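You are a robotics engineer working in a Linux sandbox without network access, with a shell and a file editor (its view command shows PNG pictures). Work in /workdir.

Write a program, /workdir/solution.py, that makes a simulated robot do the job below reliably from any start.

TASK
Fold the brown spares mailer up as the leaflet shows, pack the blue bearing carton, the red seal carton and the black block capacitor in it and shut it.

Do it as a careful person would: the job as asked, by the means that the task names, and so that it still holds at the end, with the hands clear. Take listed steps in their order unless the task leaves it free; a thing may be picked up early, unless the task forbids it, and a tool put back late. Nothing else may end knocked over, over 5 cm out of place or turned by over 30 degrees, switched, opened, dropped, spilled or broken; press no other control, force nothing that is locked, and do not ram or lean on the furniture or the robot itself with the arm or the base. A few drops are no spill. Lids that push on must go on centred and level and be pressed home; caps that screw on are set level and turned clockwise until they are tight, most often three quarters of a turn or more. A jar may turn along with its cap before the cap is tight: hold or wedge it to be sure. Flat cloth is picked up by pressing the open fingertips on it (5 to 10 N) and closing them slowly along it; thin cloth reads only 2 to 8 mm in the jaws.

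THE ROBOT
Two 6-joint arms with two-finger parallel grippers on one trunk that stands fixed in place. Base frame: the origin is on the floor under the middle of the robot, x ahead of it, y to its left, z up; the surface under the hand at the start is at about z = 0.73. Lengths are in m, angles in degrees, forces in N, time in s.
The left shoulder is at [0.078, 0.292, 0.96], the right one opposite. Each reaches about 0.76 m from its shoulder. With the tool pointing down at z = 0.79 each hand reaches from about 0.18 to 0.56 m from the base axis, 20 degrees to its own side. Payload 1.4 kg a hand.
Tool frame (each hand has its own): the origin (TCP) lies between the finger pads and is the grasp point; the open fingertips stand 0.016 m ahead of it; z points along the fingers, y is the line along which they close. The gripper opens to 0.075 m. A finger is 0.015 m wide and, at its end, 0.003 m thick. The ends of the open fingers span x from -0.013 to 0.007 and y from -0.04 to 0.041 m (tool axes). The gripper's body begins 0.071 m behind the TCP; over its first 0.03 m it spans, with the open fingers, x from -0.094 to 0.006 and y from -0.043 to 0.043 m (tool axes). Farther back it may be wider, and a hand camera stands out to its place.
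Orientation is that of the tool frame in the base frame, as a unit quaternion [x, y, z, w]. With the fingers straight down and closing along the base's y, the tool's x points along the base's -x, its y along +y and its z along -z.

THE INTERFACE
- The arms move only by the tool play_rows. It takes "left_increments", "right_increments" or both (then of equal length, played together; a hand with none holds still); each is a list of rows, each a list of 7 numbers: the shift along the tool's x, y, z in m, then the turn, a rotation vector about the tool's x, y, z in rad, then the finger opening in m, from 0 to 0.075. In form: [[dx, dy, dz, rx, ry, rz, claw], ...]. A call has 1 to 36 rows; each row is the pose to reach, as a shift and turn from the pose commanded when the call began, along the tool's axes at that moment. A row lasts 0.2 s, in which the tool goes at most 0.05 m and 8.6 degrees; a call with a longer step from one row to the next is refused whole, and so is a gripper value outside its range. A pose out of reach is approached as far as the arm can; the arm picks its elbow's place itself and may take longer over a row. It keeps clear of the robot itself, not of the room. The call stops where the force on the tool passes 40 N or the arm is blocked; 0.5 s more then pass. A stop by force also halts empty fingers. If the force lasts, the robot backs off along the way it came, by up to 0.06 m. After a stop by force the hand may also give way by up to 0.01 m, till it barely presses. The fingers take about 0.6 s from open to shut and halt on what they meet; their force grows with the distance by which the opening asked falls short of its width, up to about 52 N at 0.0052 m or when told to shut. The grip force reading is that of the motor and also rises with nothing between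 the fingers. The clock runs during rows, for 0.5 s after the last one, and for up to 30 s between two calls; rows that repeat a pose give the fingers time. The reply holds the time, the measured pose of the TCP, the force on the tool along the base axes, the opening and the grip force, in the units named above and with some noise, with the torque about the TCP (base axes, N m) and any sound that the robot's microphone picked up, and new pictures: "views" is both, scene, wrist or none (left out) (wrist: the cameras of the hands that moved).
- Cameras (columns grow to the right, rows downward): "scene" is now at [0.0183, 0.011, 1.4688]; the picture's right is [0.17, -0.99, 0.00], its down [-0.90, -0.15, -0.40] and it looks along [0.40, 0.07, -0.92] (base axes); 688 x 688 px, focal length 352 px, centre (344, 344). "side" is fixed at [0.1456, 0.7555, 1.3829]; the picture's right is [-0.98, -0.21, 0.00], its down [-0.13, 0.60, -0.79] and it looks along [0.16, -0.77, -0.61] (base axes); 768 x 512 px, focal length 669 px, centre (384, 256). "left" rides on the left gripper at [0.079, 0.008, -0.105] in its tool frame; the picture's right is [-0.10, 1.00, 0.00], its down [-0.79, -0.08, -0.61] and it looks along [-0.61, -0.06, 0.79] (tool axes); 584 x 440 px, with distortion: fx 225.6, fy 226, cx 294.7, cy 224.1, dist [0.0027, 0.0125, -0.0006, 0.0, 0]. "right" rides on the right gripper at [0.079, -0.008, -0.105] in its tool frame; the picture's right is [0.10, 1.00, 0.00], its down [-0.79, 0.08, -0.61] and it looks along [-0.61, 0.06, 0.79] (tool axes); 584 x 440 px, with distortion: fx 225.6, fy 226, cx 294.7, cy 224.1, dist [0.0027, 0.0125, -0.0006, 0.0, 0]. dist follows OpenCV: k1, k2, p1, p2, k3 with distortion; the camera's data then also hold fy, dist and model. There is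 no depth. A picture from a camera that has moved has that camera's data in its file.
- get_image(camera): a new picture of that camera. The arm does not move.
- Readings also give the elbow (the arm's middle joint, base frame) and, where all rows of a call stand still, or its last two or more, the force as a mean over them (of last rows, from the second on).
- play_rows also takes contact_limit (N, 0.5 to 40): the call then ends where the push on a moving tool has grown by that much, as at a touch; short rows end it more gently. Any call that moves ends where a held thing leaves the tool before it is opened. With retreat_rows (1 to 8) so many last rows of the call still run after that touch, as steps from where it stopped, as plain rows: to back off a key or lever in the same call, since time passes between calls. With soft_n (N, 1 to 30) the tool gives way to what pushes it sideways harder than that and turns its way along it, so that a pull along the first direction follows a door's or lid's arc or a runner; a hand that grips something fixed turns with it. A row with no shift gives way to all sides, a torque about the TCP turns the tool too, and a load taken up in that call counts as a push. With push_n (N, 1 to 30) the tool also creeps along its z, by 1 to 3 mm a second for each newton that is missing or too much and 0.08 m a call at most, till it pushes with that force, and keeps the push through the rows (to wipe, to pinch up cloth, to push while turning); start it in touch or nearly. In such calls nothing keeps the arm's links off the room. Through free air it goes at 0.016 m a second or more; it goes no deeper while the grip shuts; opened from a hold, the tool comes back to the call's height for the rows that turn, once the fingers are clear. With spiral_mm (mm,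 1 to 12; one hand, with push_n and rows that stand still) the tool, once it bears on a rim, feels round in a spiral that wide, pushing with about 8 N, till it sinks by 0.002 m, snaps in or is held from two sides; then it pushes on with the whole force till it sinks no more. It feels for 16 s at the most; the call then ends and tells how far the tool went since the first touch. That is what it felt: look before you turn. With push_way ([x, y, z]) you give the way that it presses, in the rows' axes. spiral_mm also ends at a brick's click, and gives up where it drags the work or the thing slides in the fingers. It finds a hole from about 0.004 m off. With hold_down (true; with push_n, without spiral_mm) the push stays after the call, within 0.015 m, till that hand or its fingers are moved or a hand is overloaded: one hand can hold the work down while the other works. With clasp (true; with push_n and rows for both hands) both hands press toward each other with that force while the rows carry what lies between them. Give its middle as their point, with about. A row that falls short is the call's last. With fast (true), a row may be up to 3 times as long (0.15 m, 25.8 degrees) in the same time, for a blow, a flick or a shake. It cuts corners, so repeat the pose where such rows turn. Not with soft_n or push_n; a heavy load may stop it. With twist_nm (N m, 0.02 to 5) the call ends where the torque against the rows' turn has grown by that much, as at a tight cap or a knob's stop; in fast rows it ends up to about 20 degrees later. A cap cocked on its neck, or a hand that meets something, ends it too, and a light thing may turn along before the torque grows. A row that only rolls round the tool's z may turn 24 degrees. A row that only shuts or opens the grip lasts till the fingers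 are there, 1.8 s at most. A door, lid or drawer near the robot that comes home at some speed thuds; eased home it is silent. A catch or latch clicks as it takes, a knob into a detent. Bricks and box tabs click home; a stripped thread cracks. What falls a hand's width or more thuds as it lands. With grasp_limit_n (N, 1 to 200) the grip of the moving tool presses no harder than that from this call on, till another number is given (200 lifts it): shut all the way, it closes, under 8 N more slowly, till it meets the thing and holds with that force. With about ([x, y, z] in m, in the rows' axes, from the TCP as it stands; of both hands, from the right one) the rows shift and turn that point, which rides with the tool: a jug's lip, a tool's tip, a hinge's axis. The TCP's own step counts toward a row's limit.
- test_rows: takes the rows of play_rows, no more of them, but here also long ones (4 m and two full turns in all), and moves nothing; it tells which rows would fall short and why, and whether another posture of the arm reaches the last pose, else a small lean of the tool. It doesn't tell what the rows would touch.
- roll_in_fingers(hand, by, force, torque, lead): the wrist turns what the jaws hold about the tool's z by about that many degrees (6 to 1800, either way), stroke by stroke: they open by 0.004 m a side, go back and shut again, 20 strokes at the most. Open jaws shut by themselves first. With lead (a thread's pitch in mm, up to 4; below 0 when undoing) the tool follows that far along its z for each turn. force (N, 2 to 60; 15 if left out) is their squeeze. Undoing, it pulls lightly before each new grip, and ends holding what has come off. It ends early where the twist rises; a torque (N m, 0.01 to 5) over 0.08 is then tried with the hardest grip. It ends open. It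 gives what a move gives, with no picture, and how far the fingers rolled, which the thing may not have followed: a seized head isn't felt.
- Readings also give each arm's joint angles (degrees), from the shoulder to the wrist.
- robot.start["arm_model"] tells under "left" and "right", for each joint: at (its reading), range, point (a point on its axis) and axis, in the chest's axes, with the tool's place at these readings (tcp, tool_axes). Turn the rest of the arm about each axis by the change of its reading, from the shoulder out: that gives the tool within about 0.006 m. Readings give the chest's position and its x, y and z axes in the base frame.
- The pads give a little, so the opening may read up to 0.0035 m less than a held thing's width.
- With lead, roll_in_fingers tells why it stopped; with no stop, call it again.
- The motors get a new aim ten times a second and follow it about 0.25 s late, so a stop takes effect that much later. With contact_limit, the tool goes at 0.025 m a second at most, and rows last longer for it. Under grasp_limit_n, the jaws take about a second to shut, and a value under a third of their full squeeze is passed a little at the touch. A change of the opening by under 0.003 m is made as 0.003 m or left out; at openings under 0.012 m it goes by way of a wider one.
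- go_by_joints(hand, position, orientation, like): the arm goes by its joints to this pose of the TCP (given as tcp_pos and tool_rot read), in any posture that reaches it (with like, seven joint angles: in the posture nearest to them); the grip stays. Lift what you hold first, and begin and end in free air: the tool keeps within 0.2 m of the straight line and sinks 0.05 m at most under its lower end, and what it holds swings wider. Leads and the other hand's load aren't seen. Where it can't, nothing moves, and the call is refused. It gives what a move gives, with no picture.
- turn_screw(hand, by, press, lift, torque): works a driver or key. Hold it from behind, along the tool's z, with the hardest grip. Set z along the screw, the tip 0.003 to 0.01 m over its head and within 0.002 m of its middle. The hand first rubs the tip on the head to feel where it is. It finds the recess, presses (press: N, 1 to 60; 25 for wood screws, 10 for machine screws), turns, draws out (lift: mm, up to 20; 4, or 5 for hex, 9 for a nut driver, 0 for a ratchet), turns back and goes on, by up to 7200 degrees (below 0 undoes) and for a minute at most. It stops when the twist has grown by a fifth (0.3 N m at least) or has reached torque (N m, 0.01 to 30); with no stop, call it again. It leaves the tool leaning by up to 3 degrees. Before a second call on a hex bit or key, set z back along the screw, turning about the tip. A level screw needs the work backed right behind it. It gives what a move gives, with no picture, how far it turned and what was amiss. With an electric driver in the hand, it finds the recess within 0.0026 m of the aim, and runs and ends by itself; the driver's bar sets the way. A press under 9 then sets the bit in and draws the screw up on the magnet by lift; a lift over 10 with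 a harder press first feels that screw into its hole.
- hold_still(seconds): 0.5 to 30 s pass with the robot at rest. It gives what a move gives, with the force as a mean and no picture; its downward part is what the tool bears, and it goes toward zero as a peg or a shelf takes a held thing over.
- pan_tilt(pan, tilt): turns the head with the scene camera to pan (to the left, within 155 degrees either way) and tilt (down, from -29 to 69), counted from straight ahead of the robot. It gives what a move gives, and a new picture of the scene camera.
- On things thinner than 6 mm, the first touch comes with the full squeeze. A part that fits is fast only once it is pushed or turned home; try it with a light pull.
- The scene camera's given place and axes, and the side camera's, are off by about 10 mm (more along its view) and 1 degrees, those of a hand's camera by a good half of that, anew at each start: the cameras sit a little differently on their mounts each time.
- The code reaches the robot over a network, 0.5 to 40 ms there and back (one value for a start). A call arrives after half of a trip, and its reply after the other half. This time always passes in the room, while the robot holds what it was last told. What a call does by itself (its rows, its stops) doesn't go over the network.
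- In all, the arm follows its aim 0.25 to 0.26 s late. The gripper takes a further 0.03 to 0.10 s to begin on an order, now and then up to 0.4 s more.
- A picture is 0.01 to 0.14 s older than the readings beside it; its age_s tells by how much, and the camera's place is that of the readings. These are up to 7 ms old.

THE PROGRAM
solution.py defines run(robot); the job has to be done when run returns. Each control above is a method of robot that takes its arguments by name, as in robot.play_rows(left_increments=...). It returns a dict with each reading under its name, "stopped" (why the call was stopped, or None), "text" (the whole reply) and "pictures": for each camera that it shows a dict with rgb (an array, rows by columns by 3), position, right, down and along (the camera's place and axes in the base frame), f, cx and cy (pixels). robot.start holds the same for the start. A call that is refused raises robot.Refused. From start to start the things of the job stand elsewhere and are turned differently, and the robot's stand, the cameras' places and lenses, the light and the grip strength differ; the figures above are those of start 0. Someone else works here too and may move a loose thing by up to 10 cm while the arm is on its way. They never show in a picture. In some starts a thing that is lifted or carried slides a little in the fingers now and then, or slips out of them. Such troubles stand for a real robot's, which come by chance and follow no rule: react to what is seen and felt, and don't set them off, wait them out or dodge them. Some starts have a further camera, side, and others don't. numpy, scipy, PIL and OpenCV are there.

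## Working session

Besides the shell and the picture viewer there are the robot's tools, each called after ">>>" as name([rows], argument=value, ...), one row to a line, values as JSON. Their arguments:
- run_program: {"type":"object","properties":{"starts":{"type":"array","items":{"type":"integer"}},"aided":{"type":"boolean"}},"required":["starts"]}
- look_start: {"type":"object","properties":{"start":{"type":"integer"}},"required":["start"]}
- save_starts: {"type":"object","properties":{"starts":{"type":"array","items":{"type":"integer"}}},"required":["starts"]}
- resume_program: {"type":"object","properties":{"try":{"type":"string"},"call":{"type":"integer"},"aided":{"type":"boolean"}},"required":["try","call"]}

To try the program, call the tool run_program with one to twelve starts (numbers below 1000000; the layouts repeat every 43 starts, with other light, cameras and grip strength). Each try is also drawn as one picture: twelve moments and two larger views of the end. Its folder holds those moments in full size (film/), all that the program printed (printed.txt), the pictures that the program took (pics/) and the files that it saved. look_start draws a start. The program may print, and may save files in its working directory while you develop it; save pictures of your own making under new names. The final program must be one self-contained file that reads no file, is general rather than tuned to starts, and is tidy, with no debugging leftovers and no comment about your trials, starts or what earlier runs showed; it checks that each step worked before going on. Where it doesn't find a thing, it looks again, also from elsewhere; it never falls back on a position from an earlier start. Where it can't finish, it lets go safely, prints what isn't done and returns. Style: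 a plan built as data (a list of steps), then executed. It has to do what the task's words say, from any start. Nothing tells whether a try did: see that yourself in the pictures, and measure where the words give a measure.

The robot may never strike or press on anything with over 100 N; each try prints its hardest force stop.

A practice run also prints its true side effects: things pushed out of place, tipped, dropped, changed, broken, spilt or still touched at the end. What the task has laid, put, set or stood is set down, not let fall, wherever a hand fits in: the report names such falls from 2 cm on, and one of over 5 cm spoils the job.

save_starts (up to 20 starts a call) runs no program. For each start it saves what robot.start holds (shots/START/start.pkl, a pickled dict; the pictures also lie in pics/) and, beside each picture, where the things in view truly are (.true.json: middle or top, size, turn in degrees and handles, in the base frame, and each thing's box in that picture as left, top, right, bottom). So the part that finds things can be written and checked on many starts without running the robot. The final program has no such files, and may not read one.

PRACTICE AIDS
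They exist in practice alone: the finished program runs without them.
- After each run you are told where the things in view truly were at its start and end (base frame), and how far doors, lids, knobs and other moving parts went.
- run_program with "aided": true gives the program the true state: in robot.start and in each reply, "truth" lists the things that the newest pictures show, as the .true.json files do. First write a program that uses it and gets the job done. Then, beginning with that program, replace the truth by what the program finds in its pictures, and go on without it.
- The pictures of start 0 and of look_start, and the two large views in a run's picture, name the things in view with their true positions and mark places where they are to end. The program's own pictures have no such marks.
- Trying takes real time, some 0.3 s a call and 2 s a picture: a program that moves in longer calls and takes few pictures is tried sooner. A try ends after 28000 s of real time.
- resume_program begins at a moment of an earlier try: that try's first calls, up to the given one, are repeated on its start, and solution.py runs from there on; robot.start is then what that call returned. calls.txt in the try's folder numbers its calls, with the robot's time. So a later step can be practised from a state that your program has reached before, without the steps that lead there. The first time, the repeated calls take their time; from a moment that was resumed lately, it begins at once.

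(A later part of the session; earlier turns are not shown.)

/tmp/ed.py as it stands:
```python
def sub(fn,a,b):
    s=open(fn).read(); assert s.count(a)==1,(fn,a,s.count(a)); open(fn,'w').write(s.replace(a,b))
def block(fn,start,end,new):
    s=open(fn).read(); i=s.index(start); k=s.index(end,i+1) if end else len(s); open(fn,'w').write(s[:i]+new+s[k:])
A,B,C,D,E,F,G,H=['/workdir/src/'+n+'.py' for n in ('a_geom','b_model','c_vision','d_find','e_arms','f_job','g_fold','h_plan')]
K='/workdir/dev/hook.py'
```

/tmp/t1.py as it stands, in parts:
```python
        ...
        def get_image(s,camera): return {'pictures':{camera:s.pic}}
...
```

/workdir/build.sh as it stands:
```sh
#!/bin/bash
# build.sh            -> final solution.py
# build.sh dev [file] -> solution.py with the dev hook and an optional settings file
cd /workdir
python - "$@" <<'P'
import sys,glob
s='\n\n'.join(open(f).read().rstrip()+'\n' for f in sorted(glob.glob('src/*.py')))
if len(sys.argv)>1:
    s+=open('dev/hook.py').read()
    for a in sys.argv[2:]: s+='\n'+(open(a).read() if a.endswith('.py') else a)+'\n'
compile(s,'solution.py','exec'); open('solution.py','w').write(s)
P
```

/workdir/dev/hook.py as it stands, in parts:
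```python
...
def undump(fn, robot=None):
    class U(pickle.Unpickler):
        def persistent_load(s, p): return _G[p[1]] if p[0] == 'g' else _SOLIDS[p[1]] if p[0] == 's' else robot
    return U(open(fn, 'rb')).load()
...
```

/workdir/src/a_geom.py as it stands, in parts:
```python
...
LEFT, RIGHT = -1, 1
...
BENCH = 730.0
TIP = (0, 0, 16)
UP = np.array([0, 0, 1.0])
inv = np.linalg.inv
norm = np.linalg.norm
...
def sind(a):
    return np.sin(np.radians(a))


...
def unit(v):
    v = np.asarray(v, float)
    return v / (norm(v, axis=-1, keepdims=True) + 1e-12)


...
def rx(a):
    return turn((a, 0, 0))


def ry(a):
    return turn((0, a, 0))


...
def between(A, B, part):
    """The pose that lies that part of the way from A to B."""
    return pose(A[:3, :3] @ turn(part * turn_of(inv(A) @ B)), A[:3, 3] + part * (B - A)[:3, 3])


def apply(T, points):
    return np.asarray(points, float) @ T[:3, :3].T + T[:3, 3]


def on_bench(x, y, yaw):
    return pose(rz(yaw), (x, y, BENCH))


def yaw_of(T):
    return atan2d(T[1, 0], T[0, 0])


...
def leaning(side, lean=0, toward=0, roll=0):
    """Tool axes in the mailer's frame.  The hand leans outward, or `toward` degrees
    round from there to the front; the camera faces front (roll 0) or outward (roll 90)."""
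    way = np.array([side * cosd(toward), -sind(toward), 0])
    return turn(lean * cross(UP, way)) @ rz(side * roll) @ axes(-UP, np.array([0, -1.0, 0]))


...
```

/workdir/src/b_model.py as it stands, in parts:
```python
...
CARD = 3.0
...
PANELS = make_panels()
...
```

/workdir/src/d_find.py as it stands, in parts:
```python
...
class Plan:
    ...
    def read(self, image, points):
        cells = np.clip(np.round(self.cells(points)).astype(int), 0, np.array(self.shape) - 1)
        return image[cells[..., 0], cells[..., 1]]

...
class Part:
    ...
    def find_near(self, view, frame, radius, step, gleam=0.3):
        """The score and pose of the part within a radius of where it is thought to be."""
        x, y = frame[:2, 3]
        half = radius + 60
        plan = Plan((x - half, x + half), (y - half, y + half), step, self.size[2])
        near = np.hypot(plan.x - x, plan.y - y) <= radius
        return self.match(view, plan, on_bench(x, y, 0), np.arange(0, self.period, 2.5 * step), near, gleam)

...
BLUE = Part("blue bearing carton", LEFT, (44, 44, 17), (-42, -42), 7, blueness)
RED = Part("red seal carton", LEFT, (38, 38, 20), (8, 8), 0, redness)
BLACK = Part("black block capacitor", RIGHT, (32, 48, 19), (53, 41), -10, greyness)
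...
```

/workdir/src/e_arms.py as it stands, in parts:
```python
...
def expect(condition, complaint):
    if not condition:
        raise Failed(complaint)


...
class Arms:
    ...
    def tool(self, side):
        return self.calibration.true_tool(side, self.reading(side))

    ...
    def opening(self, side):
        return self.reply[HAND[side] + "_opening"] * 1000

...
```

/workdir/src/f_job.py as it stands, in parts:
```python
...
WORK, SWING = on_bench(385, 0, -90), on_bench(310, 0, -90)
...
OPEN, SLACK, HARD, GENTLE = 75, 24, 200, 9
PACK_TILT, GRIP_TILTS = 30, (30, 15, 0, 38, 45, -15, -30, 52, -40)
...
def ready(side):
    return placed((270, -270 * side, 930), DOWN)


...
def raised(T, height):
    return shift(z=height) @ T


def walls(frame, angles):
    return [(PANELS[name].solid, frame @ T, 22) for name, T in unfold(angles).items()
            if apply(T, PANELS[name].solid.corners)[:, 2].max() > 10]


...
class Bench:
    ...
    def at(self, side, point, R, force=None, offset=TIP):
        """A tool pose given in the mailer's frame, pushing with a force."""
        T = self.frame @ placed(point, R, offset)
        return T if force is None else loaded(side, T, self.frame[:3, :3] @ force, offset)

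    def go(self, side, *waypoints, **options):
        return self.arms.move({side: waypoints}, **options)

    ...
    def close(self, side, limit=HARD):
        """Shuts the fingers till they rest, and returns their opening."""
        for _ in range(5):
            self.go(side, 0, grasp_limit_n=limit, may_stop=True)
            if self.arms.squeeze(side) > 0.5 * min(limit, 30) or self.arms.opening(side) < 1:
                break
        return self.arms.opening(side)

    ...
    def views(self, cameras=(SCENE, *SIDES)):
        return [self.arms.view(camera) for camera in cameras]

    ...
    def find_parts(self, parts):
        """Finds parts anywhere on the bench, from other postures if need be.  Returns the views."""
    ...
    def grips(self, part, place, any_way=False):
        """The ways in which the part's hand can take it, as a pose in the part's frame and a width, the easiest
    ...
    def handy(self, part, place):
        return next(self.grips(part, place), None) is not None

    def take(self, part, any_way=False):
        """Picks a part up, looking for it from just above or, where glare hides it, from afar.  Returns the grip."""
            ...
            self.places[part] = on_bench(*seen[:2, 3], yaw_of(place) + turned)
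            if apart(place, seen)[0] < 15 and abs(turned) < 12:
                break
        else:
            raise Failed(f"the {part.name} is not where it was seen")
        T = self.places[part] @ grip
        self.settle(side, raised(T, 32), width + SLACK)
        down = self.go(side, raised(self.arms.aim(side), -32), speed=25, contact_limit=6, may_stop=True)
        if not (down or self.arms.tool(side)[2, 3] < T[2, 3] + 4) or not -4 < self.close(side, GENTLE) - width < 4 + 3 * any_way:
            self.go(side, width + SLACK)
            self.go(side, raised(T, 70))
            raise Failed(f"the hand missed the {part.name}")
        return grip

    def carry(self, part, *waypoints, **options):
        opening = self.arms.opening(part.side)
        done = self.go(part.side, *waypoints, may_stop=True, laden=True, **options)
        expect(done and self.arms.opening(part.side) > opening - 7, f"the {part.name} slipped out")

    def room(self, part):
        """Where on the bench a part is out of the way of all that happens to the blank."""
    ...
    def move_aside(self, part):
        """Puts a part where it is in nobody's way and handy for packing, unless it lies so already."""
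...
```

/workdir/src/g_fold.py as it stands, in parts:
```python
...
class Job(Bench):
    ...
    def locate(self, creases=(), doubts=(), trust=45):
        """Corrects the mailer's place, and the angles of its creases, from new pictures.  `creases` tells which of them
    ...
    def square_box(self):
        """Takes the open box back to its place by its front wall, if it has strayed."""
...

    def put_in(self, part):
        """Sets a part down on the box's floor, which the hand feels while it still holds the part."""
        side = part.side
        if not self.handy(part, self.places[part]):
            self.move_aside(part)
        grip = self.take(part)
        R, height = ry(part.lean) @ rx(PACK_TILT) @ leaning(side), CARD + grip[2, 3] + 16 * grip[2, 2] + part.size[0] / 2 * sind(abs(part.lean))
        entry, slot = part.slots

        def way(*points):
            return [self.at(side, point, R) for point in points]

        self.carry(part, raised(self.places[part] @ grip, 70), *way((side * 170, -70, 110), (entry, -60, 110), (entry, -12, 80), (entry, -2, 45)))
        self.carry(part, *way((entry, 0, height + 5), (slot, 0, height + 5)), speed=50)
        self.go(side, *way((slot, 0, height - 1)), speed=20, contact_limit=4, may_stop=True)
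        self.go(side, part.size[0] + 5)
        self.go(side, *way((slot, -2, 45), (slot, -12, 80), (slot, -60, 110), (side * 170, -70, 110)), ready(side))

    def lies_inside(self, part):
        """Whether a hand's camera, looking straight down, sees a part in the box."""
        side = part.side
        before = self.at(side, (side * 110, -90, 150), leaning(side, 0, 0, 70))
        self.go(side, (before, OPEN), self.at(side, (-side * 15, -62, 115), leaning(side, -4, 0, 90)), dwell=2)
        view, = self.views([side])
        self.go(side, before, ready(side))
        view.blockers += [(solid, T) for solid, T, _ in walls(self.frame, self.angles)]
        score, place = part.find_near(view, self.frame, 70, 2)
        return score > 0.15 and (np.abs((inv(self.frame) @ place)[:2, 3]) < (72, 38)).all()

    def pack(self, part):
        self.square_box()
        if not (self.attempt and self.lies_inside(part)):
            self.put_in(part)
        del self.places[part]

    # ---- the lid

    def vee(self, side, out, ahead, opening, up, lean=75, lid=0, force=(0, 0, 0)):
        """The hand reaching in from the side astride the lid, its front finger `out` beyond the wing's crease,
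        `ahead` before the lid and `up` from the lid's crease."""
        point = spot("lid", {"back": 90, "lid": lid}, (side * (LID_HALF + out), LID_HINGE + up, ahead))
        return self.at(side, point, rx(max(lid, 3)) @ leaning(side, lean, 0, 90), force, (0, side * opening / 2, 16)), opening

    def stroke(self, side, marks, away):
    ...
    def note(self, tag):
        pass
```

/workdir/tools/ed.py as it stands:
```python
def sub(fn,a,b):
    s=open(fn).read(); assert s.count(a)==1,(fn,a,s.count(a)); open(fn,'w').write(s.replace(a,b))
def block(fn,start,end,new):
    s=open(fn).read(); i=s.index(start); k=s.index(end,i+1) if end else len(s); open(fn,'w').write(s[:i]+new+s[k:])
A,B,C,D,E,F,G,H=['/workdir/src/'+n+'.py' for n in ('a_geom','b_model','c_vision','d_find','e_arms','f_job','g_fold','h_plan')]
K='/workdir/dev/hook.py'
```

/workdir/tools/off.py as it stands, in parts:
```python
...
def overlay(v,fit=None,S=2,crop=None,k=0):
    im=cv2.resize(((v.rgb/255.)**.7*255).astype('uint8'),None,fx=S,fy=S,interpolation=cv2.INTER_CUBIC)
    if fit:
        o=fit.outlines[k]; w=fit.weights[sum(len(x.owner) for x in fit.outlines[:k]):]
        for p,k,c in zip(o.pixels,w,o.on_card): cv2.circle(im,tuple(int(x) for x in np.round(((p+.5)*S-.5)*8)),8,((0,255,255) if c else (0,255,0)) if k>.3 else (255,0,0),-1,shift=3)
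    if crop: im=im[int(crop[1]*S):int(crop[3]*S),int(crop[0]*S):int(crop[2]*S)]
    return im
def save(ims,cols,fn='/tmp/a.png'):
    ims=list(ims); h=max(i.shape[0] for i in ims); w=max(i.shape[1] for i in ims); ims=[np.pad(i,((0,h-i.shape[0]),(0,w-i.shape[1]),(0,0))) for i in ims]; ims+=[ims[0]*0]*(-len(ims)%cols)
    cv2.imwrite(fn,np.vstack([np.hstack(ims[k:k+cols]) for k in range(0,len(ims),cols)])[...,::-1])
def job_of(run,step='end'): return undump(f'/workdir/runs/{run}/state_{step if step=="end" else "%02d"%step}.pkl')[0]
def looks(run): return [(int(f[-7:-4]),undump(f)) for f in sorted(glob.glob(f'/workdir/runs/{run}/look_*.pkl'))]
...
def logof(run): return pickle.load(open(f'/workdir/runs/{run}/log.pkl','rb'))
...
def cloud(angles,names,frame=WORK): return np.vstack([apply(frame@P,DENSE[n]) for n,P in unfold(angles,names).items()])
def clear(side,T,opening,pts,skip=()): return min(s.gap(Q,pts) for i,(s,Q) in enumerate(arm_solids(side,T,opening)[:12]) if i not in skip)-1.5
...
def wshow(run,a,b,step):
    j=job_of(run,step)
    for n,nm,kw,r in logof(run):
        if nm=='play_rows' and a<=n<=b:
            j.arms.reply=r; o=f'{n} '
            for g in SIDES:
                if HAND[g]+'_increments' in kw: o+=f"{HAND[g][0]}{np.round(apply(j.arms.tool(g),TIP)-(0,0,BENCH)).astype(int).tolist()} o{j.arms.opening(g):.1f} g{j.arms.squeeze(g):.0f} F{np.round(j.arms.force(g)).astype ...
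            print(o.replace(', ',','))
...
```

```bash
cd /workdir; cat > /tmp/t.py <<'E'
exec(open('/workdir/tools/off.py').read())
for run,a,b,st in (('116_start112',368,378,19),('116_start112',400,408,19),('116_start112',420,430,19),('116_start122',36,45,3),('116_start122',56,64,3),('116_start122',76,81,3),('116_start122',90,105,3)):
    print(run); wshow(run,a,b,st)
for n,nm,kw,r in logof('116_start112'):
    if n in (377,407): print(n,r['stopped'],{k:v for k,v in kw.items() if 'incr' not in k}, len(kw.get('left_increments',[])))
E
python /tmp/t.py; grep -l "slipped out" runs/*/printed.txt | wc -l; grep -c "slipped out" runs/{09,10,11}*/printed.txt | grep -v ':0'
```

```text
116_start112
368 l[270,271,200] o24.9 g0 F[0,0,1] 
372 l[531,333,77] o67.8 g0 F[0,0,0] 
374 l[531,336,39] o67.8 g0 F[0,0,0] 
375 l[531,336,6] o67.8 g0 F[0,-1,0] 
376 l[531,335,6] o44.0 g6 F[-1,0,2] 
377 l[316,165,110] o27.9 g0 F[0,-1,-1] 
116_start112
402 l[369,212,76] o68.9 g0 F[0,0,0] 
404 l[370,211,37] o68.9 g0 F[0,0,1] 
405 l[370,210,6] o68.9 g0 F[1,0,0] 
406 l[370,211,6] o43.8 g12 F[0,-1,0] 
407 l[323,174,104] o20.9 g0 F[1,-1,-1] 
116_start112
422 l[321,-18,116] o74.8 g0 F[0,0,0] 
424 l[270,270,200] o74.8 g0 F[0,0,0] 
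425 l[369,211,76] o67.3 g0 F[0,1,0] 
427 l[365,211,38] o67.3 g0 F[1,0,0] 
428 l[366,211,6] o67.3 g0 F[0,0,1] 
429 l[366,212,6] o43.8 g8 F[-1,0,0] 
430 l[380,40,45] o44.0 g8 F[0,0,0] 
116_start122
37 l[641,136,77] o69.0 g0 F[-2,0,0] 
39 l[636,139,39] o69.0 g0 F[0,-1,0] 
40 l[633,140,36] o69.0 g0 F[1,0,0] 
41 l[634,139,40] o69.0 g0 F[3,0,-2] 
42 l[633,139,9] o69.0 g0 F[2,0,-1] 
43 l[633,139,8] o43.5 g12 F[-2,1,0] 
44 l[582,196,41] o23.8 g0 F[0,0,0] 
116_start122
56 l[634,139,76] o69.0 g0 F[-2,1,-1] 
58 l[620,151,74] o69.0 g0 F[-3,0,0] 
60 l[617,156,39] o69.0 g0 F[-1,0,1] 
61 l[617,157,6] o69.0 g0 F[0,-1,0] 
62 l[617,157,5] o43.7 g10 F[1,-1,1] 
63 l[569,209,38] o14.0 g0 F[2,0,-2] 
116_start122
77 l[613,157,39] o69.0 g0 F[0,-1,0] 
78 l[613,158,8] o69.0 g0 F[1,1,1] 
79 l[613,157,7] o43.5 g9 F[0,0,1] 
80 l[569,210,25] o32.0 g0 F[-1,-1,0] 
116_start122
90 r[270,-270,200] o75.0 g0 F[0,0,0] 
91 r[270,-270,200] o75.0 g0 F[0,0,0] 
92 l[614,158,77] o68.0 g0 F[-2,0,0] 
94 l[600,165,36] o68.0 g0 F[1,-1,0] 
95 l[602,165,39] o68.0 g0 F[-1,-1,-1] 
96 l[599,165,36] o68.0 g0 F[1,0,0] 
97 l[600,166,6] o68.0 g0 F[-1,0,1] 
98 l[600,165,6] o43.7 g12 F[-2,0,0] 
99 l[568,210,15] o43.7 g12 F[0,0,-1] 
100 l[570,211,6] o43.7 g12 F[0,0,0] 
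101 l[571,210,6] o67.8 g0 F[-1,0,0] 
102 l[271,270,201] o67.8 g0 F[1,-1,0] 
103 l[463,262,76] o60.7 g0 F[-1,0,0] 
105 l[463,263,38] o60.7 g0 F[0,0,1] 
377 stopped in row 14 (left hand): the held thing left the tool; the commanded pose is now the measured one {} 22
407 stopped in row 6 (left hand): the held thing left the tool; the commanded pose is now the measured one {} 15
10
runs/092_start64/printed.txt:1
runs/094_start35/printed.txt:1
runs/094_start42/printed.txt:1
runs/109_start117/printed.txt:1
runs/116_start112/printed.txt:4
runs/116_start122/printed.txt:3
runs/116_start124/printed.txt:2
runs/116_start126/printed.txt:1
```

```bash
cd /workdir; cat src/b_model.py | head -50; cat > /tmp/t.py <<'E'
exec(open('/workdir/tools/off.py').read())
for run,a,b,st in (('116_start112',500,512,21),('116_start124',399,440,19),('116_start126',411,450,19)):
    print(run); wshow(run,a,b,st)
    for n,L in looks(run):
        if a-12<=n<=b:
            print('  look',n,L['caller'],[ (k[:5],np.round(np.array(t['centre'])*1e3).tolist(),t.get('yaw'),t.get('tilt')) for k,t in L['truth'].items() if k.startswith('blue' if st==19 else 'black')])
E
python /tmp/t.py
```

```text
# ---------------------------------------------------------------- the mailer

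CARD = 3.0
HALF_WIDTH, HALF_DEPTH, WALL_TOP = 93.3, 51.6, 64.5
LID_HINGE, LID_HALF, LID_END = 114.5, 82.2, 214.0
EAR_HINGE = 90.0
CREASE_MOMENTS = ((0, 14.5, 90, 175), (0, 1.05, 1.2, 2.1))


class Panel:
    """A stiff part of the blank: its outline as it lies flat, and the crease that it hangs on."""

    def __init__(self, outline, parent=None, hinge=(0, 0), axis=(0, 0)):
        self.parent, self.hinge, self.axis = parent, np.array([*hinge, 0.0]), np.array([*axis, 0.0])
        self.outline = np.array(outline, float)
        self.solid = Solid([(x, y, z) for x, y in outline for z in (-CARD / 2, CARD / 2)])
        self.width = np.ptp(self.outline @ self.axis[:2])
        rim = []
        for a, b in zip(self.outline, np.roll(self.outline, -1, axis=0)):
            count, along = int(round(norm(b - a) / 7)), unit(b - a)
            out = np.array([along[1], -along[0]])
            out *= np.sign(out @ (a - self.outline.mean(0)))
            rim += [(*(a + (b - a) * (i + 0.5) / count), 0, *along, 0, *out, 0) for i in range(count)]
        self.rim = np.array(rim).reshape(-1, 3, 3)


def oblong(x0, x1, y0, y1):
    return [(x0, y0), (x1, y0), (x1, y1), (x0, y1)]


def make_panels():
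    ear = ((90, 54), (137, 55), (137, 97), (112, 110), (90, 111))
    wing = ((82.2, 115.4), (103, 122.6), (122, 138.4), (135.7, 159), (135.7, 187), (82.2, 207))
    tuck = ((77.7, 214), (77.7, 249), (71.6, 264), (56.5, 270))
    inner = ((163.1, -48.5), (223, -45.7), (223, 45.7), (163.1, 48.5))
    panels = {"base": Panel(oblong(-HALF_WIDTH, HALF_WIDTH, -HALF_DEPTH, HALF_DEPTH))}
    for wall, end in (("front", -1), ("back", 1)):
        panels[wall] = Panel(oblong(-90, 90, end * HALF_DEPTH, end * LID_HINGE), "base", (0, end * HALF_DEPTH), (end, 0))
    panels["lid"] = Panel(oblong(-LID_HALF, LID_HALF, LID_HINGE, LID_END), "back", (0, LID_HINGE), (1, 0))
    panels["tuck"] = Panel(list(tuck) + [(-x, y) for x, y in tuck[::-1]], "lid", (0, LID_END), (1, 0))
    for side in SIDES:
        for name, outline, parent, hinge in (
                ("front ear", [(x, -y - (y > 100)) for x, y in ear], "front", EAR_HINGE),
                ("back ear", ear, "back", EAR_HINGE),
                ("wing", wing, "lid", LID_HALF),
                ("outer", oblong(HALF_WIDTH, 156.3, -52.6, 52.6), "base", HALF_WIDTH),
                ("top", oblong(156.3, 163.1, -49, 49), ("outer", side), 156.3),
                ("inner", inner, ("top", side), 163.1)):
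            panels[name, side] = Panel([(side * x, y) for x, y in outline], parent, (side * hinge, 0), (0, -side))
    return panels
116_start112
500 r[362,-366,75] o55.9 g0 F[-1,-1,1] 
502 r[269,-270,199] o55.9 g0 F[0,0,0] 
503 l[269,331,239] o43.1 g0 F[0,0,0] r[269,-330,239] o55.9 g0 F[0,0,-1] 
507 r[359,-283,77] o55.9 g0 F[0,0,1] 
509 r[365,-295,38] o55.9 g0 F[0,0,-2] 
510 r[365,-294,6] o55.9 g0 F[0,1,-1] 
511 r[365,-294,6] o18.7 g12 F[0,0,0] 
512 r[365,-294,6] o55.7 g0 F[0,0,-1] 
  look 496 locate [('black', [367.0, -282.0, 746.0], -56.0, 90)]
  look 498 lies_inside [('black', [367.0, -282.0, 746.0], -56.0, 90)]
  look 501 take [('black', [367.0, -282.0, 746.0], -56.0, 90)]
  look 506 find_parts [('black', [367.0, -282.0, 746.0], -56.0, 90)]
  look 508 take [('black', [367.0, -282.0, 746.0], -56.0, 90)]
116_start124
399 l[321,-16,114] o75.1 g0 F[-1,1,0] 
401 l[271,270,199] o75.1 g0 F[1,0,1] 
402 l[379,186,73] o68.9 g0 F[-1,0,0] 
404 l[381,184,35] o68.9 g0 F[0,-1,0] 
405 l[380,184,3] o68.9 g0 F[0,0,-1] 
406 l[379,184,2] o0.0 g42 F[1,-1,1] 
407 l[379,184,2] o68.2 g0 F[0,1,-1] 
408 l[378,184,71] o68.2 g0 F[0,0,-1] 
412 l[377,184,71] o68.2 g0 F[1,0,0] 
413 l[377,184,180] o68.2 g0 F[0,-1,0] 
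414 l[271,270,199] o68.2 g0 F[1,0,1] 
415 r[269,-270,200] o24.5 g0 F[0,1,-1] 
416 r[269,-270,200] o24.5 g0 F[0,0,0] 
420 l[320,-16,115] o74.2 g0 F[0,0,0] 
422 l[270,270,199] o74.2 g0 F[-1,0,0] 
423 l[380,183,76] o67.1 g0 F[0,0,0] 
425 l[322,144,76] o67.1 g0 F[-2,0,-1] 
427 l[322,141,38] o67.1 g0 F[0,1,1] 
428 l[322,142,6] o67.1 g0 F[-1,-1,0] 
429 l[322,141,6] o43.7 g11 F[-1,-1,4] 
430 l[498,210,16] o43.7 g11 F[0,0,0] 
431 l[498,211,6] o43.7 g11 F[0,-1,0] 
432 l[498,210,6] o67.9 g0 F[-2,0,0] 
433 l[270,270,200] o67.9 g0 F[0,0,0] 
434 l[501,211,76] o67.9 g0 F[0,0,1] 
436 l[496,210,38] o67.9 g0 F[-1,0,1] 
437 l[496,211,6] o67.9 g0 F[0,0,0] 
438 l[496,211,5] o44.1 g7 F[0,0,0] 
439 l[380,41,44] o44.1 g7 F[-1,0,0] 
440 l[382,42,17] o44.1 g7 F[0,0,0] 
  look 388 find_parts [('blue ', [387.0, 190.0, 738.0], -105.0, 0)]
  look 391 action [('blue ', [387.0, 190.0, 738.0], -105.0, 0)]
  look 398 locate [('blue ', [387.0, 190.0, 738.0], -105.0, 0)]
  look 400 lies_inside [('blue ', [387.0, 190.0, 738.0], -105.0, 0)]
  look 403 take [('blue ', [387.0, 190.0, 738.0], -105.0, 0)]
  look 411 action [('blue ', [329.0, 146.0, 738.0], -106.0, 0)]
  look 419 locate [('blue ', [329.0, 146.0, 738.0], -106.0, 0)]
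  look 421 lies_inside [('blue ', [329.0, 146.0, 738.0], -106.0, 0)]
  look 424 take [('blue ', [329.0, 146.0, 738.0], -106.0, 0)]
  look 426 take [('blue ', [329.0, 146.0, 738.0], -106.0, 0)]
  look 435 take [('blue ', [505.0, 216.0, 738.0], -11.0, 0)]
116_start126
411 l[321,-13,116] o75.0 g0 F[0,0,0] 
413 l[271,269,200] o75.0 g0 F[1,0,0] 
414 l[414,186,77] o69.0 g0 F[-1,0,0] 
416 l[413,190,40] o69.0 g0 F[0,0,0] 
417 l[414,191,7] o69.0 g0 F[0,0,0] 
418 l[413,190,7] o0.0 g11 F[-1,0,0] 
419 l[414,190,7] o68.0 g0 F[0,0,0] 
420 l[413,189,76] o68.0 g0 F[1,0,-1] 
424 l[413,189,76] o68.0 g0 F[1,1,-1] 
425 l[418,245,162] o68.0 g0 F[-1,0,0] 
426 l[271,271,200] o68.0 g0 F[1,-1,1] 
427 r[269,-271,200] o24.4 g0 F[0,0,0] 
428 r[269,-271,200] o24.4 g0 F[1,0,0] 
432 l[321,-13,115] o74.0 g0 F[0,0,0] 
434 l[271,271,200] o74.0 g0 F[0,0,0] 
435 l[412,189,77] o69.0 g0 F[0,0,0] 
437 l[411,241,76] o69.0 g0 F[-2,1,0] 
439 l[411,244,39] o69.0 g0 F[0,-1,1] 
440 l[411,243,37] o69.0 g0 F[-1,0,1] 
441 l[412,242,5] o69.0 g0 F[0,0,0] 
442 l[412,242,5] o43.8 g12 F[0,0,0] 
443 l[559,210,17] o43.8 g12 F[1,0,0] 
444 l[559,211,6] o43.8 g12 F[1,0,0] 
445 l[559,210,6] o67.8 g0 F[0,0,0] 
446 l[272,269,201] o67.8 g0 F[0,0,1] 
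447 l[559,211,77] o67.8 g0 F[-1,0,0] 
449 l[557,211,39] o67.8 g0 F[0,1,1] 
450 l[555,210,38] o67.8 g0 F[-1,1,0] 
  look 400 find_parts [('blue ', [403.0, 199.0, 738.0], 87.0, 0)]
  look 403 action [('blue ', [403.0, 199.0, 738.0], 87.0, 0)]
  look 410 locate [('blue ', [403.0, 199.0, 738.0], 87.0, 0)]
  look 412 lies_inside [('blue ', [403.0, 199.0, 738.0], 87.0, 0)]
  look 415 take [('blue ', [403.0, 199.0, 738.0], 87.0, 0)]
  look 423 action [('blue ', [398.0, 255.0, 738.0], 89.0, 0)]
  look 431 locate [('blue ', [398.0, 255.0, 738.0], 89.0, 0)]
  look 433 lies_inside [('blue ', [398.0, 255.0, 738.0], 89.0, 0)]
  look 436 take [('blue ', [398.0, 255.0, 738.0], 89.0, 0)]
  look 438 take [('blue ', [398.0, 255.0, 738.0], 89.0, 0)]
  look 448 take [('blue ', [547.0, 226.0, 738.0], 82.0, 0)]
```

```bash
cd /workdir; cat runs/{09,10,11}*/printed.txt | grep -o ':: .*' | sort | uniq -c | sort -rn | head -40; cat > /tmp/t.py <<'E'
exec(open('/workdir/tools/off.py').read())
import os
for d in sorted(glob.glob('/workdir/runs/*')):
    run=os.path.basename(d)
    if run[:3] not in ('092','094','109','116') : continue
    try: L=looks(run)
    except Exception as e: print(run,e); continue
    prev=None
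    for n,l in L:
        m=l['truth'].get('m')
        if not m: continue
        c=np.array(m['centre'][:2])*1e3
        if prev is not None and norm(c-prev[1])>25 and not any(w in l['step'] for w in ('square','back wall')): print(run,prev[0],n,l['step'],l['caller'],prev[1],c)
        prev=(n,c)
E
python /tmp/t.py
```

```text
     10 :: raise the front wall: the fingers missed the front wall's edge
      9 :: shut the lid: the lid does not stay shut
      7 :: raise the front wall: the front wall's edge slipped from the fingers
      6 :: pack the blue bearing carton: the hand missed the blue bearing carton
      4 :: roll the right side wall: the tab did not click
      4 :: pack the red seal carton: the red seal carton slipped out
      4 :: pack the blue bearing carton: the blue bearing carton slipped out
      4 :: pack the blue bearing carton: the blue bearing carton is not where it was seen
      4 :: pack the black block capacitor: the black block capacitor is not where it was seen
      4 :: move the red seal carton aside: the red seal carton lies where the hand cannot take it
      4 :: move the blue bearing carton aside: the blue bearing carton slipped out
      4 :: move the black block capacitor aside: the hand missed the black block capacitor
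      3 :: the left hand missed the front wall
      3 :: roll the right side wall: stopped in row 7 (right hand): the force on the tool passed its limit at 52 N (the readings are from after the stop); the commanded pose is now the measured one
      3 :: roll the right side wall: stopped in row 7 (right hand): the force on the tool passed its limit at 48 N (the readings are from after the stop); the commanded pose is now the measured one
      3 :: raise the back wall: the back wall does not stay up
      3 :: pack the black block capacitor: the hand missed the black block capacitor
      2 :: roll the right side wall: stopped in row 7 (right hand): the force on the tool passed its limit at 49 N (the readings are from after the stop); the commanded pose is now the measured one
      2 :: roll the right side wall: stopped in row 7 (right hand): the force on the tool passed its limit at 47 N (the readings are from after the stop); the commanded pose is now the measured one
      2 :: raise the front wall: the right hand missed the front wall
      2 :: pack the blue bearing carton: the blue bearing carton lies where the hand cannot take it
      2 :: learn the hands' and cameras' errors: the pictures of the blank do not agree
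      2 :: join the left ears: the back wall did not come upright
      1 :: the lid does not stay shut
      1 :: the back wall does not stay up
      1 :: square the blank: stopped in row 5 (left hand): the force on the tool passed its limit at 41 N (the readings are from after the stop); the commanded pose is now the measured one
      1 :: square the blank: stopped in row 3 (right hand): the force on the tool passed its limit at 40 N (the readings are from after the stop); the commanded pose is now the measured one
      1 :: roll the right side wall: the right hand missed the side wall
      1 :: roll the right side wall: the box slipped in the fingers
      1 :: roll the right side wall: stopped in row 8 (right hand): the force on the tool passed its limit at 54 N (the readings are from after the stop); the commanded pose is now the measured one
      1 :: roll the right side wall: stopped in row 8 (right hand): the force on the tool passed its limit at 47 N (the readings are from after the stop); the commanded pose is now the measured one
      1 :: roll the right side wall: stopped in row 7 (right hand): the force on the tool passed its limit at 63 N (the readings are from after the stop); the commanded pose is now the measured one
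      1 :: roll the right side wall: stopped in row 7 (right hand): the force on the tool passed its limit at 56 N (the readings are from after the stop); the commanded pose is now the measured one
      1 :: roll the right side wall: stopped in row 7 (right hand): the force on the tool passed its limit at 51 N (the readings are from after the stop); the commanded pose is now the measured one
      1 :: roll the right side wall: stopped in row 7 (right hand): the force on the tool passed its limit at 50 N (the readings are from after the stop); the commanded pose is now the measured one
      1 :: roll the right side wall: stopped in row 7 (right hand): the force on the tool passed its limit at 43 N (the readings are from after the stop); the commanded pose is now the measured one
      1 :: roll the right side wall: stopped in row 6 (right hand): the force on the tool passed its limit at 48 N (the readings are from after the stop); the commanded pose is now the measured one
      1 :: roll the right side wall: stopped in row 6 (right hand): the force on the tool passed its limit at 47 N (the readings are from after the stop); the commanded pose is now the measured one
      1 :: roll the right side wall: stopped in row 6 (right hand): the force on the tool passed its limit at 43 N (the readings are from after the stop); the commanded pose is now the measured one
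      1 :: roll the right side wall: stopped in row 6 (right hand): the force on the tool passed its limit at 42 N (the readings are from after the stop); the commanded pose is now the measured one
094_start8 98 142 raise the front wall action [375.  14.] [341.  11.]
094_start8 157 170 raise the front wall find_flat [343.  11.] [372.   6.]
109_start99 208 270 roll the right side wall action [380.  -5.] [438. -21.]
109_start99 428 437 roll the right side wall action [452. -32.] [491. -64.]
```

```bash
cd /workdir; cp -r src /tmp/src_bak_116; sed -n 1,200p src/a_geom.py | grep -n "def leaning" -A8; grep -n "def arm_solids" -A16 src/a_geom.py; grep -n "^PALM\|^FINGER\|^CAMERA_MOUNT\|^WRIST\|^TIP" -A2 src/a_geom.py; cat > /tmp/t.py <<'E'
exec(open('/workdir/tools/off.py').read())
j=job_of('116_start108',19); j.frame=WORK; j.places={}
rng=np.random.default_rng(0)
A={**j.angles,('wing',LEFT):-4,('wing',RIGHT):-4,'lid':0}
pts=cloud(A,[n for n in PANELS if n!='base'])
for part in (BLUE,BLACK):
    side=part.side; R=ry(part.lean)@rx(30)@leaning(side); res=[]; nh=0; nany=0
    for k in range(150):
        place=on_bench(rng.uniform(300,620),-side*rng.uniform(120,400),rng.uniform(-180,180))
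        j.places={part:place}
        g=next(j.grips(part,place),None)
        if g is None: continue
        grip,w=g; out=[]
        e=part.slots[0]
        for h,P in ((70,[(side*170,-70,110),(e,-60,110),(e,-12,80)]),(45,[(side*170,-14,88),(e,-14,88)]),(45,[(side*215,-14,88),(e,-14,88)])):
            W=[raised(place@grip,h)]+[j.at(side,p,R) for p in P]
            out.append(min(clear(side,between(a,b,s),w,pts) for a,b in zip(W,W[1:]) for s in np.linspace(0,1,7)))
        res.append(out+list(place[:2,3]))
    res=np.array(res); print(part.name,len(res),np.percentile(res[:,:3],[0,5,20,50],axis=0).T)
E
python /tmp/t.py
```

```text
130:def leaning(side, lean=0, toward=0, roll=0):
131-    """Tool axes in the mailer's frame.  The hand leans outward, or `toward` degrees
132-    round from there to the front; the camera faces front (roll 0) or outward (roll 90)."""
133-    way = np.array([side * cosd(toward), -sind(toward), 0])
134-    return turn(lean * cross(UP, way)) @ rz(side * roll) @ axes(-UP, np.array([0, -1.0, 0]))
135-
136-
137-class Solid:
138-    """A convex body."""
252:def arm_solids(side, T, opening, camera=True):
253-    """The bodies of an arm whose tool is at T, each with its pose."""
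254-    _, places, ways = arm_at(side, joints_for(side, T)[0])
255-
256-    def link(start, end, origin):
257-        u = unit(places[end] - places[start])
258-        return pose(np.column_stack([cross(ways[1], u), ways[1], u]), places[origin])
259-
260-    return ([(s, T @ shift(y=way * opening / 2)) for way in (-1, 1) for s in FINGER[way]]
261-            + [(s, T) for s in PALM + (CAMERA_MOUNT if camera else [])]
262-            + [(s, link(3, 4, 4)) for s in WRIST] + [(LIMB, link(2, 3, 2)), (LIMB, link(1, 2, 1))])
263-
264-
19:TIP = (0, 0, 16)
20-UP = np.array([0, 0, 1.0])
21-inv = np.linalg.inv
--
241:FINGER_ROWS = ((16, -7, 6.5, 3), (0, -17, 7, 5), (-10, -27, 7, 7), (-30, -46, 7, 15),
242-               (-42, -60, 7, 20), (-52, -77, 7, 24), (-58, -96, 7, 25), (-71, -96, 7, 25))
243:FINGER = {way: [finger_part(FINGER_ROWS[a:b], way) for a, b in ((0, 3), (2, 5), (4, 8))] for way in (-1, 1)}
244:PALM = [Solid(block((-97, 10), (-50, 50), (-90, -71))), Solid(drum(2, (-44, 0), 31, (-200, -90)))]
245:CAMERA_MOUNT = [Solid(block((-15, 80), (-10, 10), (-134, -122))), Solid(block((66, 103), (-22, 22), (-140, -102)))]
246:WRIST = [Solid(drum(0, (0, 0), 32, (-92, -36)) + block((-92, -36), (-32, 32), (-50,))),
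247-         Solid(drum(1, (0, -74), 36, (-38, 38)) + block((-40, 30), (-38, 38), (-44,)))]
248-LIMB = Solid(drum(2, (0, 0), 45, (-25, 270)))
blue bearing carton 125 [[-4.6  4.9  4.9  4.9]
 [-8.1 -0.8  6.2  6.2]
 [ 6.2  6.2  6.2  6.2]]
black block capacitor 97 [[ 4.   4.8  4.8  4.8]
 [-6.8  6.1  6.1  6.1]
 [ 6.1  6.1  6.1  6.1]]
```

```bash
cd /workdir; cat > /tmp/e.py <<'E'
exec(open('/workdir/tools/ed.py').read())
block(G,'    def put_in(self, part):','    # ---- the lid','''    def put_in(self, part):
        """Sets a part down on the box's floor, which the hand feels while it still holds the part."""
        side = part.side
        if not self.handy(part, self.places[part]):
            self.move_aside(part)
        grip = self.take(part)
        R, height = ry(part.lean) @ rx(PACK_TILT) @ leaning(side), CARD + grip[2, 3] + 16 * grip[2, 2] + part.size[0] / 2 * sind(abs(part.lean))
        entry, slot = part.slots

        def way(*points):
            return [self.at(side, point, R) for point in points]

        self.carry(part, raised(self.places[part] @ grip, 45), *way((side * 215, -17, 88), (entry, -17, 88), (entry, -5, 58)))
        if self.carry(part, *way((entry, 0, 45), (entry, 0, height + 5), (slot, 0, height + 5)), speed=25, contact_limit=9):
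            self.carry(part, *way((slot, 0, height - 1)), speed=20, contact_limit=4)
        self.go(side, self.arms.opening(side) + 5)
        self.go(side, *way((slot, -2, 50), (slot, -12, 80), (slot, -45, 110)))

    def sight_inside(self, part):
        """Where a hand's camera, looking straight down, sees a part in the box: a pose in the mailer's frame, or None."""
        side = part.side
        before = self.at(side, (side * 110, -90, 150), leaning(side, 0, 0, 70))
        self.go(side, (before, OPEN), self.at(side, (-side * 15, -62, 115), leaning(side, -4, 0, 90)), dwell=2)
        view, = self.views([side])
        self.go(side, before, ready(side))
        view.blockers += [(solid, T) for solid, T, _ in walls(self.frame, self.angles)]
        score, place = part.find_near(view, self.frame, 70, 2)
        place = inv(self.frame) @ place
        self.note(f"inside {score:.2f} {place[:2, 3]} {yaw_of(place):.0f}")
        return place if score > 0.15 and (np.abs(place[:2, 3]) < (76, 44)).all() else None

    def draw_inside(self, part, place, goal):
        """Draws a part along the box's floor with the fingertips on its top."""
        side = part.side

        def touch(point, z, force=None):
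            return self.at(side, (*point, z), rx(PACK_TILT + point[1] / 2) @ leaning(side), force)

        start = np.clip(place[:2, 3], (-52, -20), (52, 14))
        end = start + goal - place[:2, 3]
        self.go(side, (touch((side * 110, -45), 130), 14), touch((start[0], -25), 95), touch(start, 58))
        self.go(side, touch(start, 12), speed=25, contact_limit=5, may_stop=True)
        top = apply(self.arms.tool(side), TIP)[2] - BENCH
        self.go(side, touch(start, top, -6 * UP), speed=25, dwell=1)
        self.note(f"top {top:.0f}")
        self.go(side, touch(end, top, (*3 * unit(end - start), -6)), speed=25, dwell=2, may_stop=True)
        self.note("drawn")
        self.go(side, touch(end, 58), touch((end[0], -25), 95), touch((side * 110, -45), 130))

    def pack(self, part):
        self.square_box()
        if not (self.attempt and self.sight_inside(part) is not None):
            if self.attempt:
                self.find_parts([part])
            self.put_in(part)
        self.sight_inside(part)
        del self.places[part]

''')
sub(F,'''        done = self.go(part.side, *waypoints, may_stop=True, laden=True, **options)
        expect(done and self.arms.opening(part.side) > opening - 7, f"the {part.name} slipped out")
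''','''        done = self.go(part.side, *waypoints, may_stop=True, laden=True, **options)
        expect((done or "contact_limit" in options) and self.arms.opening(part.side) > opening - 7, f"the {part.name} slipped out")
        return done
''')
sub(F,'''        if not (down or self.arms.tool(side)[2, 3] < T[2, 3] + 4) or not -4 < self.close(side, GENTLE) - width < 4 + 3 * any_way:
''','''        opening = self.close(side, GENTLE) if down or self.arms.tool(side)[2, 3] < T[2, 3] + 4 else 0
        if not any(-4 < opening - size < 4 + 3 * any_way for size in (width, part.size[2])):
''')
E
python /tmp/e.py; cat > dev/x.py <<'E'
def tp(job,part):
    job.arms.robot.get_image(camera='left' if part.side==LEFT else 'right'); T=job.arms.robot.truth; t=T[part.name]; m=T['m']
    P=inv(on_bench(m['centre'][0]*1e3,m['centre'][1]*1e3,m['yaw']))@on_bench(t['centre'][0]*1e3,t['centre'][1]*1e3,t['yaw'])
    print('   true',part.name[:5],P[:2,3],round(yaw_of(P)),'z',round(t['centre'][2]*1e3-730),t.get('tilt'),'box',np.round(np.array(m['centre'][:2])*1e3),m['yaw'])
def EXTRA(job):
    job.stepno=22; job.locate()
    for part,goal in ((BLACK,(66,-20)),(BLACK,(41,0)),(BLUE,(-60,12)),(BLUE,(-42,0))):
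        p=job.sight_inside(part); tp(job,part)
        job.draw_inside(part,p,np.array(goal,float))
    job.sight_inside(part); tp(job,part)
    job.sight_inside(RED); tp(job,RED)
E
./build.sh dev "NOTES=lambda i: i>18" "STOP=22" dev/x.py; python - <<'E'
exec(open('/workdir/tools/off.py').read())
print(undump('/workdir/runs/116_start108/state_19.pkl')[1])
E
```

```text
314
```

>>> resume_program(try="116_start108", call=314, aided=true)

```text
start 108: the program crashed; ended at 531 s after 79 calls; force stops 1, the hardest at 47 N; side effects: none; picture: runs/117_start108/film.png
truly, at the start (base frame, m): brown spares mailer middle [0.32, 0.029, 0.731], turned -118.0 degrees; blue bearing carton middle [0.294, 0.389, 0.738], turned 175.0 degrees; brown spares mailer inside top [0.323, 0.027, 0.733], turned -118.0 degrees; red seal carton middle [0.549, 0.314, 0.74], turned 79.0 degrees; black block capacitor middle [0.476, -0.25, 0.739], turned -111.0 degrees; brown spares mailer right outer wall middle [0.26, -0.081, 0.731], turned to -0.0 degrees (shut 90.0, open 0.0); brown spares mailer right front ear middle [0.195, -0.031, 0.731], turned to -0.0 degrees (shut 90.0, open 0.0); brown spares mailer front wall middle [0.247, 0.068, 0.731], turned to 0.0 degrees (shut 90.0, open 0.0); brown spares mailer right wall top middle [0.244, -0.112, 0.731], turned to -0.0 degrees (shut 90.0, open 0.0); brown spares mailer right back ear middle [0.338, -0.109, 0.731], turned to 0.0 degrees (shut 90.0, open 0.0); brown spares mailer back wall middle [0.393, -0.01, 0.731], turned to -0.0 degrees (shut 90.0, open 0.0); brown spares mailer right inner wall middle [0.228, -0.142, 0.731], turned to -0.0 degrees (shut 90.0, open 0.0); brown spares mailer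 left inner wall middle [0.412, 0.2, 0.731], turned to -0.0 degrees (shut 90.0, open 0.0); brown spares mailer left wall top middle [0.396, 0.17, 0.731], turned to -0.0 degrees (shut 90.0, open 0.0); brown spares mailer left front ear middle [0.301, 0.167, 0.731], turned to -0.0 degrees (shut 90.0, open 0.0); brown spares mailer left outer wall middle [0.379, 0.139, 0.731], turned to -0.0 degrees (shut 90.0, open 0.0)
truly, at the end (base frame, m): brown spares mailer middle [0.384, -0.015, 0.731], turned -91.0 degrees; blue bearing carton middle [0.381, 0.029, 0.741], turned 87.0 degrees; brown spares mailer inside top [0.388, -0.015, 0.733], turned -91.0 degrees; red seal carton middle [0.385, -0.016, 0.743], turned 86.0 degrees; black block capacitor middle [0.359, -0.08, 0.742], turned 180.0 degrees; brown spares mailer right lid wing middle [0.435, -0.121, 0.844], turned to 0.4 degrees (shut 90.0, open 0.0); brown spares mailer right wall top middle [0.382, -0.105, 0.795], turned to 80.9 degrees (shut 90.0, open 0.0); brown spares mailer left lid wing middle [0.44, 0.089, 0.844], turned to -1.0 degrees (shut 90.0, open 0.0); brown spares mailer right front ear middle [0.353, -0.104, 0.762], turned to 89.4 degrees (shut 90.0, open 0.0); brown spares mailer left wall top middle [0.386, 0.075, 0.795], turned to 79.6 degrees (shut 90.0, open 0.0); brown spares mailer right outer wall middle [0.382, -0.108, 0.763], turned to 89.6 degrees (shut 90.0, open 0.0); brown spares mailer right inner wall middle [0.382, -0.101, 0.765], turned to 98.4 degrees (shut 90.0, open 0.0); brown spares mailer left front ear middle [0.357, 0.076, 0.762], turned to 89.5 degrees (shut 90.0, open 0.0); brown spares mailer left outer wall middle [0.386, 0.079, 0.763], turned to 89.6 degrees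 (shut 90.0, open 0.0); brown spares mailer right back ear middle [0.411, -0.106, 0.762], turned to 89.4 degrees (shut 90.0, open 0.0); brown spares mailer left inner wall middle [0.386, 0.072, 0.765], turned to 99.7 degrees (shut 90.0, open 0.0)
truly, parts that move: brown spares mailer right outer wall turns from 90 (shut) to 0 (open) degrees: -0 at the start, -0 to 90.4 on the way, 89.6 at the end; brown spares mailer right front ear turns from 90 (shut) to 0 (open) degrees: -0 at the start, -0 to 172 on the way, 89.4 at the end; brown spares mailer front wall turns from 90 (shut) to 0 (open) degrees: 0 at the start, -26.1 to 91.7 on the way, 89.3 at the end; brown spares mailer right wall top turns from 90 (shut) to 0 (open) degrees: -0 at the start, -0 to 98.2 on the way, 80.9 at the end; brown spares mailer right back ear turns from 90 (shut) to 0 (open) degrees: 0 at the start, 0 to 169.3 on the way, 89.4 at the end; brown spares mailer back wall turns from 90 (shut) to 0 (open) degrees: -0 at the start, -0 to 138.8 on the way, 89.3 at the end; brown spares mailer right inner wall turns from 90 (shut) to 0 (open) degrees: -0 at the start, -0 to 110.7 on the way, 98.4 at the end; brown spares mailer left inner wall turns from 90 (shut) to 0 (open) degrees: -0 at the start, -0 to 111 on the way, 99.7 at the end
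resume 116_start108/state_19.pkl 19
   [332] inside 0.57 [-40.   -2.6] 91:  r24.9[0,0,0]
19 [314] pack the blue bearin: 383,-1,-91/388,-7,-92 lid-6 iL92/100 tR86/81
   [352] inside 0.47 [10.   2.1] 91:  r24.9[0,0,0]
20 [332] pack the red seal ca: 383,-2,-91/388,-8,-92 lid-5 iL93/100 tR87/81
   [371] inside 0.25 [46.   4.4] -169:  
21 [352] pack the black block: 384,-3,-91/388,-9,-92 lid-4 iL94/100 tR86/81
   [378] inside 0.24 [45.9  4.6] -169:  
   true black [48.9  3.7] -89 z 12 0 box [388.  -8.] -92.0
   [385] top 26:  r15.0[-1,1,5]
   [387] drawn:  r15.0[-1,1,6]
   [392] inside -0.04 [ 64.1 -11.2] -134:  
   true black [ 65.4 -23.9] -89 z 12 0 box [384. -15.] -91.0
Traceback (most recent call last):
  File "solution.py", line 2074, in run
    if EXTRA: EXTRA(job)
              ~~~~~^^^^^
  File "solution.py", line 2093, in EXTRA
    job.draw_inside(part,p,np.array(goal,float))
    ~~~~~~~~~~~~~~~^^^^^^^^^^^^^^^^^^^^^^^^^^^^^
  File "solution.py", line 1744, in draw_inside
    start = np.clip(place[:2, 3], (-52, -20), (52, 14))
                    ~~~~~^^^^^^^
TypeError: 'NoneType' object is not subscriptable
```

```bash
cd /workdir; cat > /tmp/t.py <<'E'
exec(open('/workdir/tools/off.py').read())
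L=[(n,l) for n,l in looks('117_start108') if l['caller']=='sight_inside']
print([n for n,l in L])
save([overlay(l['views'][0],S=1.5,crop=(120,30,480,330)) for n,l in L[1:]],2)
E
python /tmp/t.py; grep -n "def hue" -A8 src/c_vision.py; grep -n "def benchness" -B12 -A14 src/c_vision.py
```

```text
[330, 350, 369, 376, 390]
74:def hue(colours):
75-    """The logarithms of red over green and of green over blue."""
76-    logs = np.log(colours + 4)
77-    return logs[..., :2] - logs[..., 1:]
78-
79-
80-def first_panel(frame, angles, eye, rays):
81-    """The distance to the mailer along each ray, and the number of the panel that is met."""
82-    far = np.array([PANELS[name].solid.hit(frame @ T, eye, rays) for name, T in unfold(angles).items()])
52-        pixels = self.project(grid.reshape(-1, 3)).reshape(*grid.shape[:2], 2)
53-        coarse = grid[1::3, 1::3]
54-        covered = self.hidden(coarse.reshape(-1, 3)).reshape(coarse.shape[:2])
55-        covered = cv2.resize(covered.astype(np.float32), grid.shape[1::-1]) > 0.1
56-        ahead = (grid - self.pose[:3, 3]) @ self.pose[:3, 2] > 20
57-        return self.colours(pixels), self.holds(pixels) & ahead & ~covered
58-
59-    def cardness(self, colours):
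60-        """How much like the mailer's card colours are, from 0 to 1."""
61-        red, blue = np.moveaxis(hue(colours) - self.card, -1, 0)
62-        return np.exp(-(np.where(red < 0, red / 0.16, red / 0.3) ** 2 + np.where(blue < 0, blue / 0.26, blue / 0.4) ** 2) ** 2)
63-
64:    def benchness(self, colours):
65-        """How much like the bench top colours are, from 0 to 1."""
66-        red, blue = np.moveaxis(hue(colours) - self.bench, -1, 0)
67-        return rise(-red, -0.17, -0.05) * rise(blue, -0.16, -0.06)
68-
69-
70-def rise(values, low, high):
71-    return np.clip((values - low) / (high - low), 0, 1)
72-
73-
74-def hue(colours):
75-    """The logarithms of red over green and of green over blue."""
76-    logs = np.log(colours + 4)
77-    return logs[..., :2] - logs[..., 1:]
78-
```

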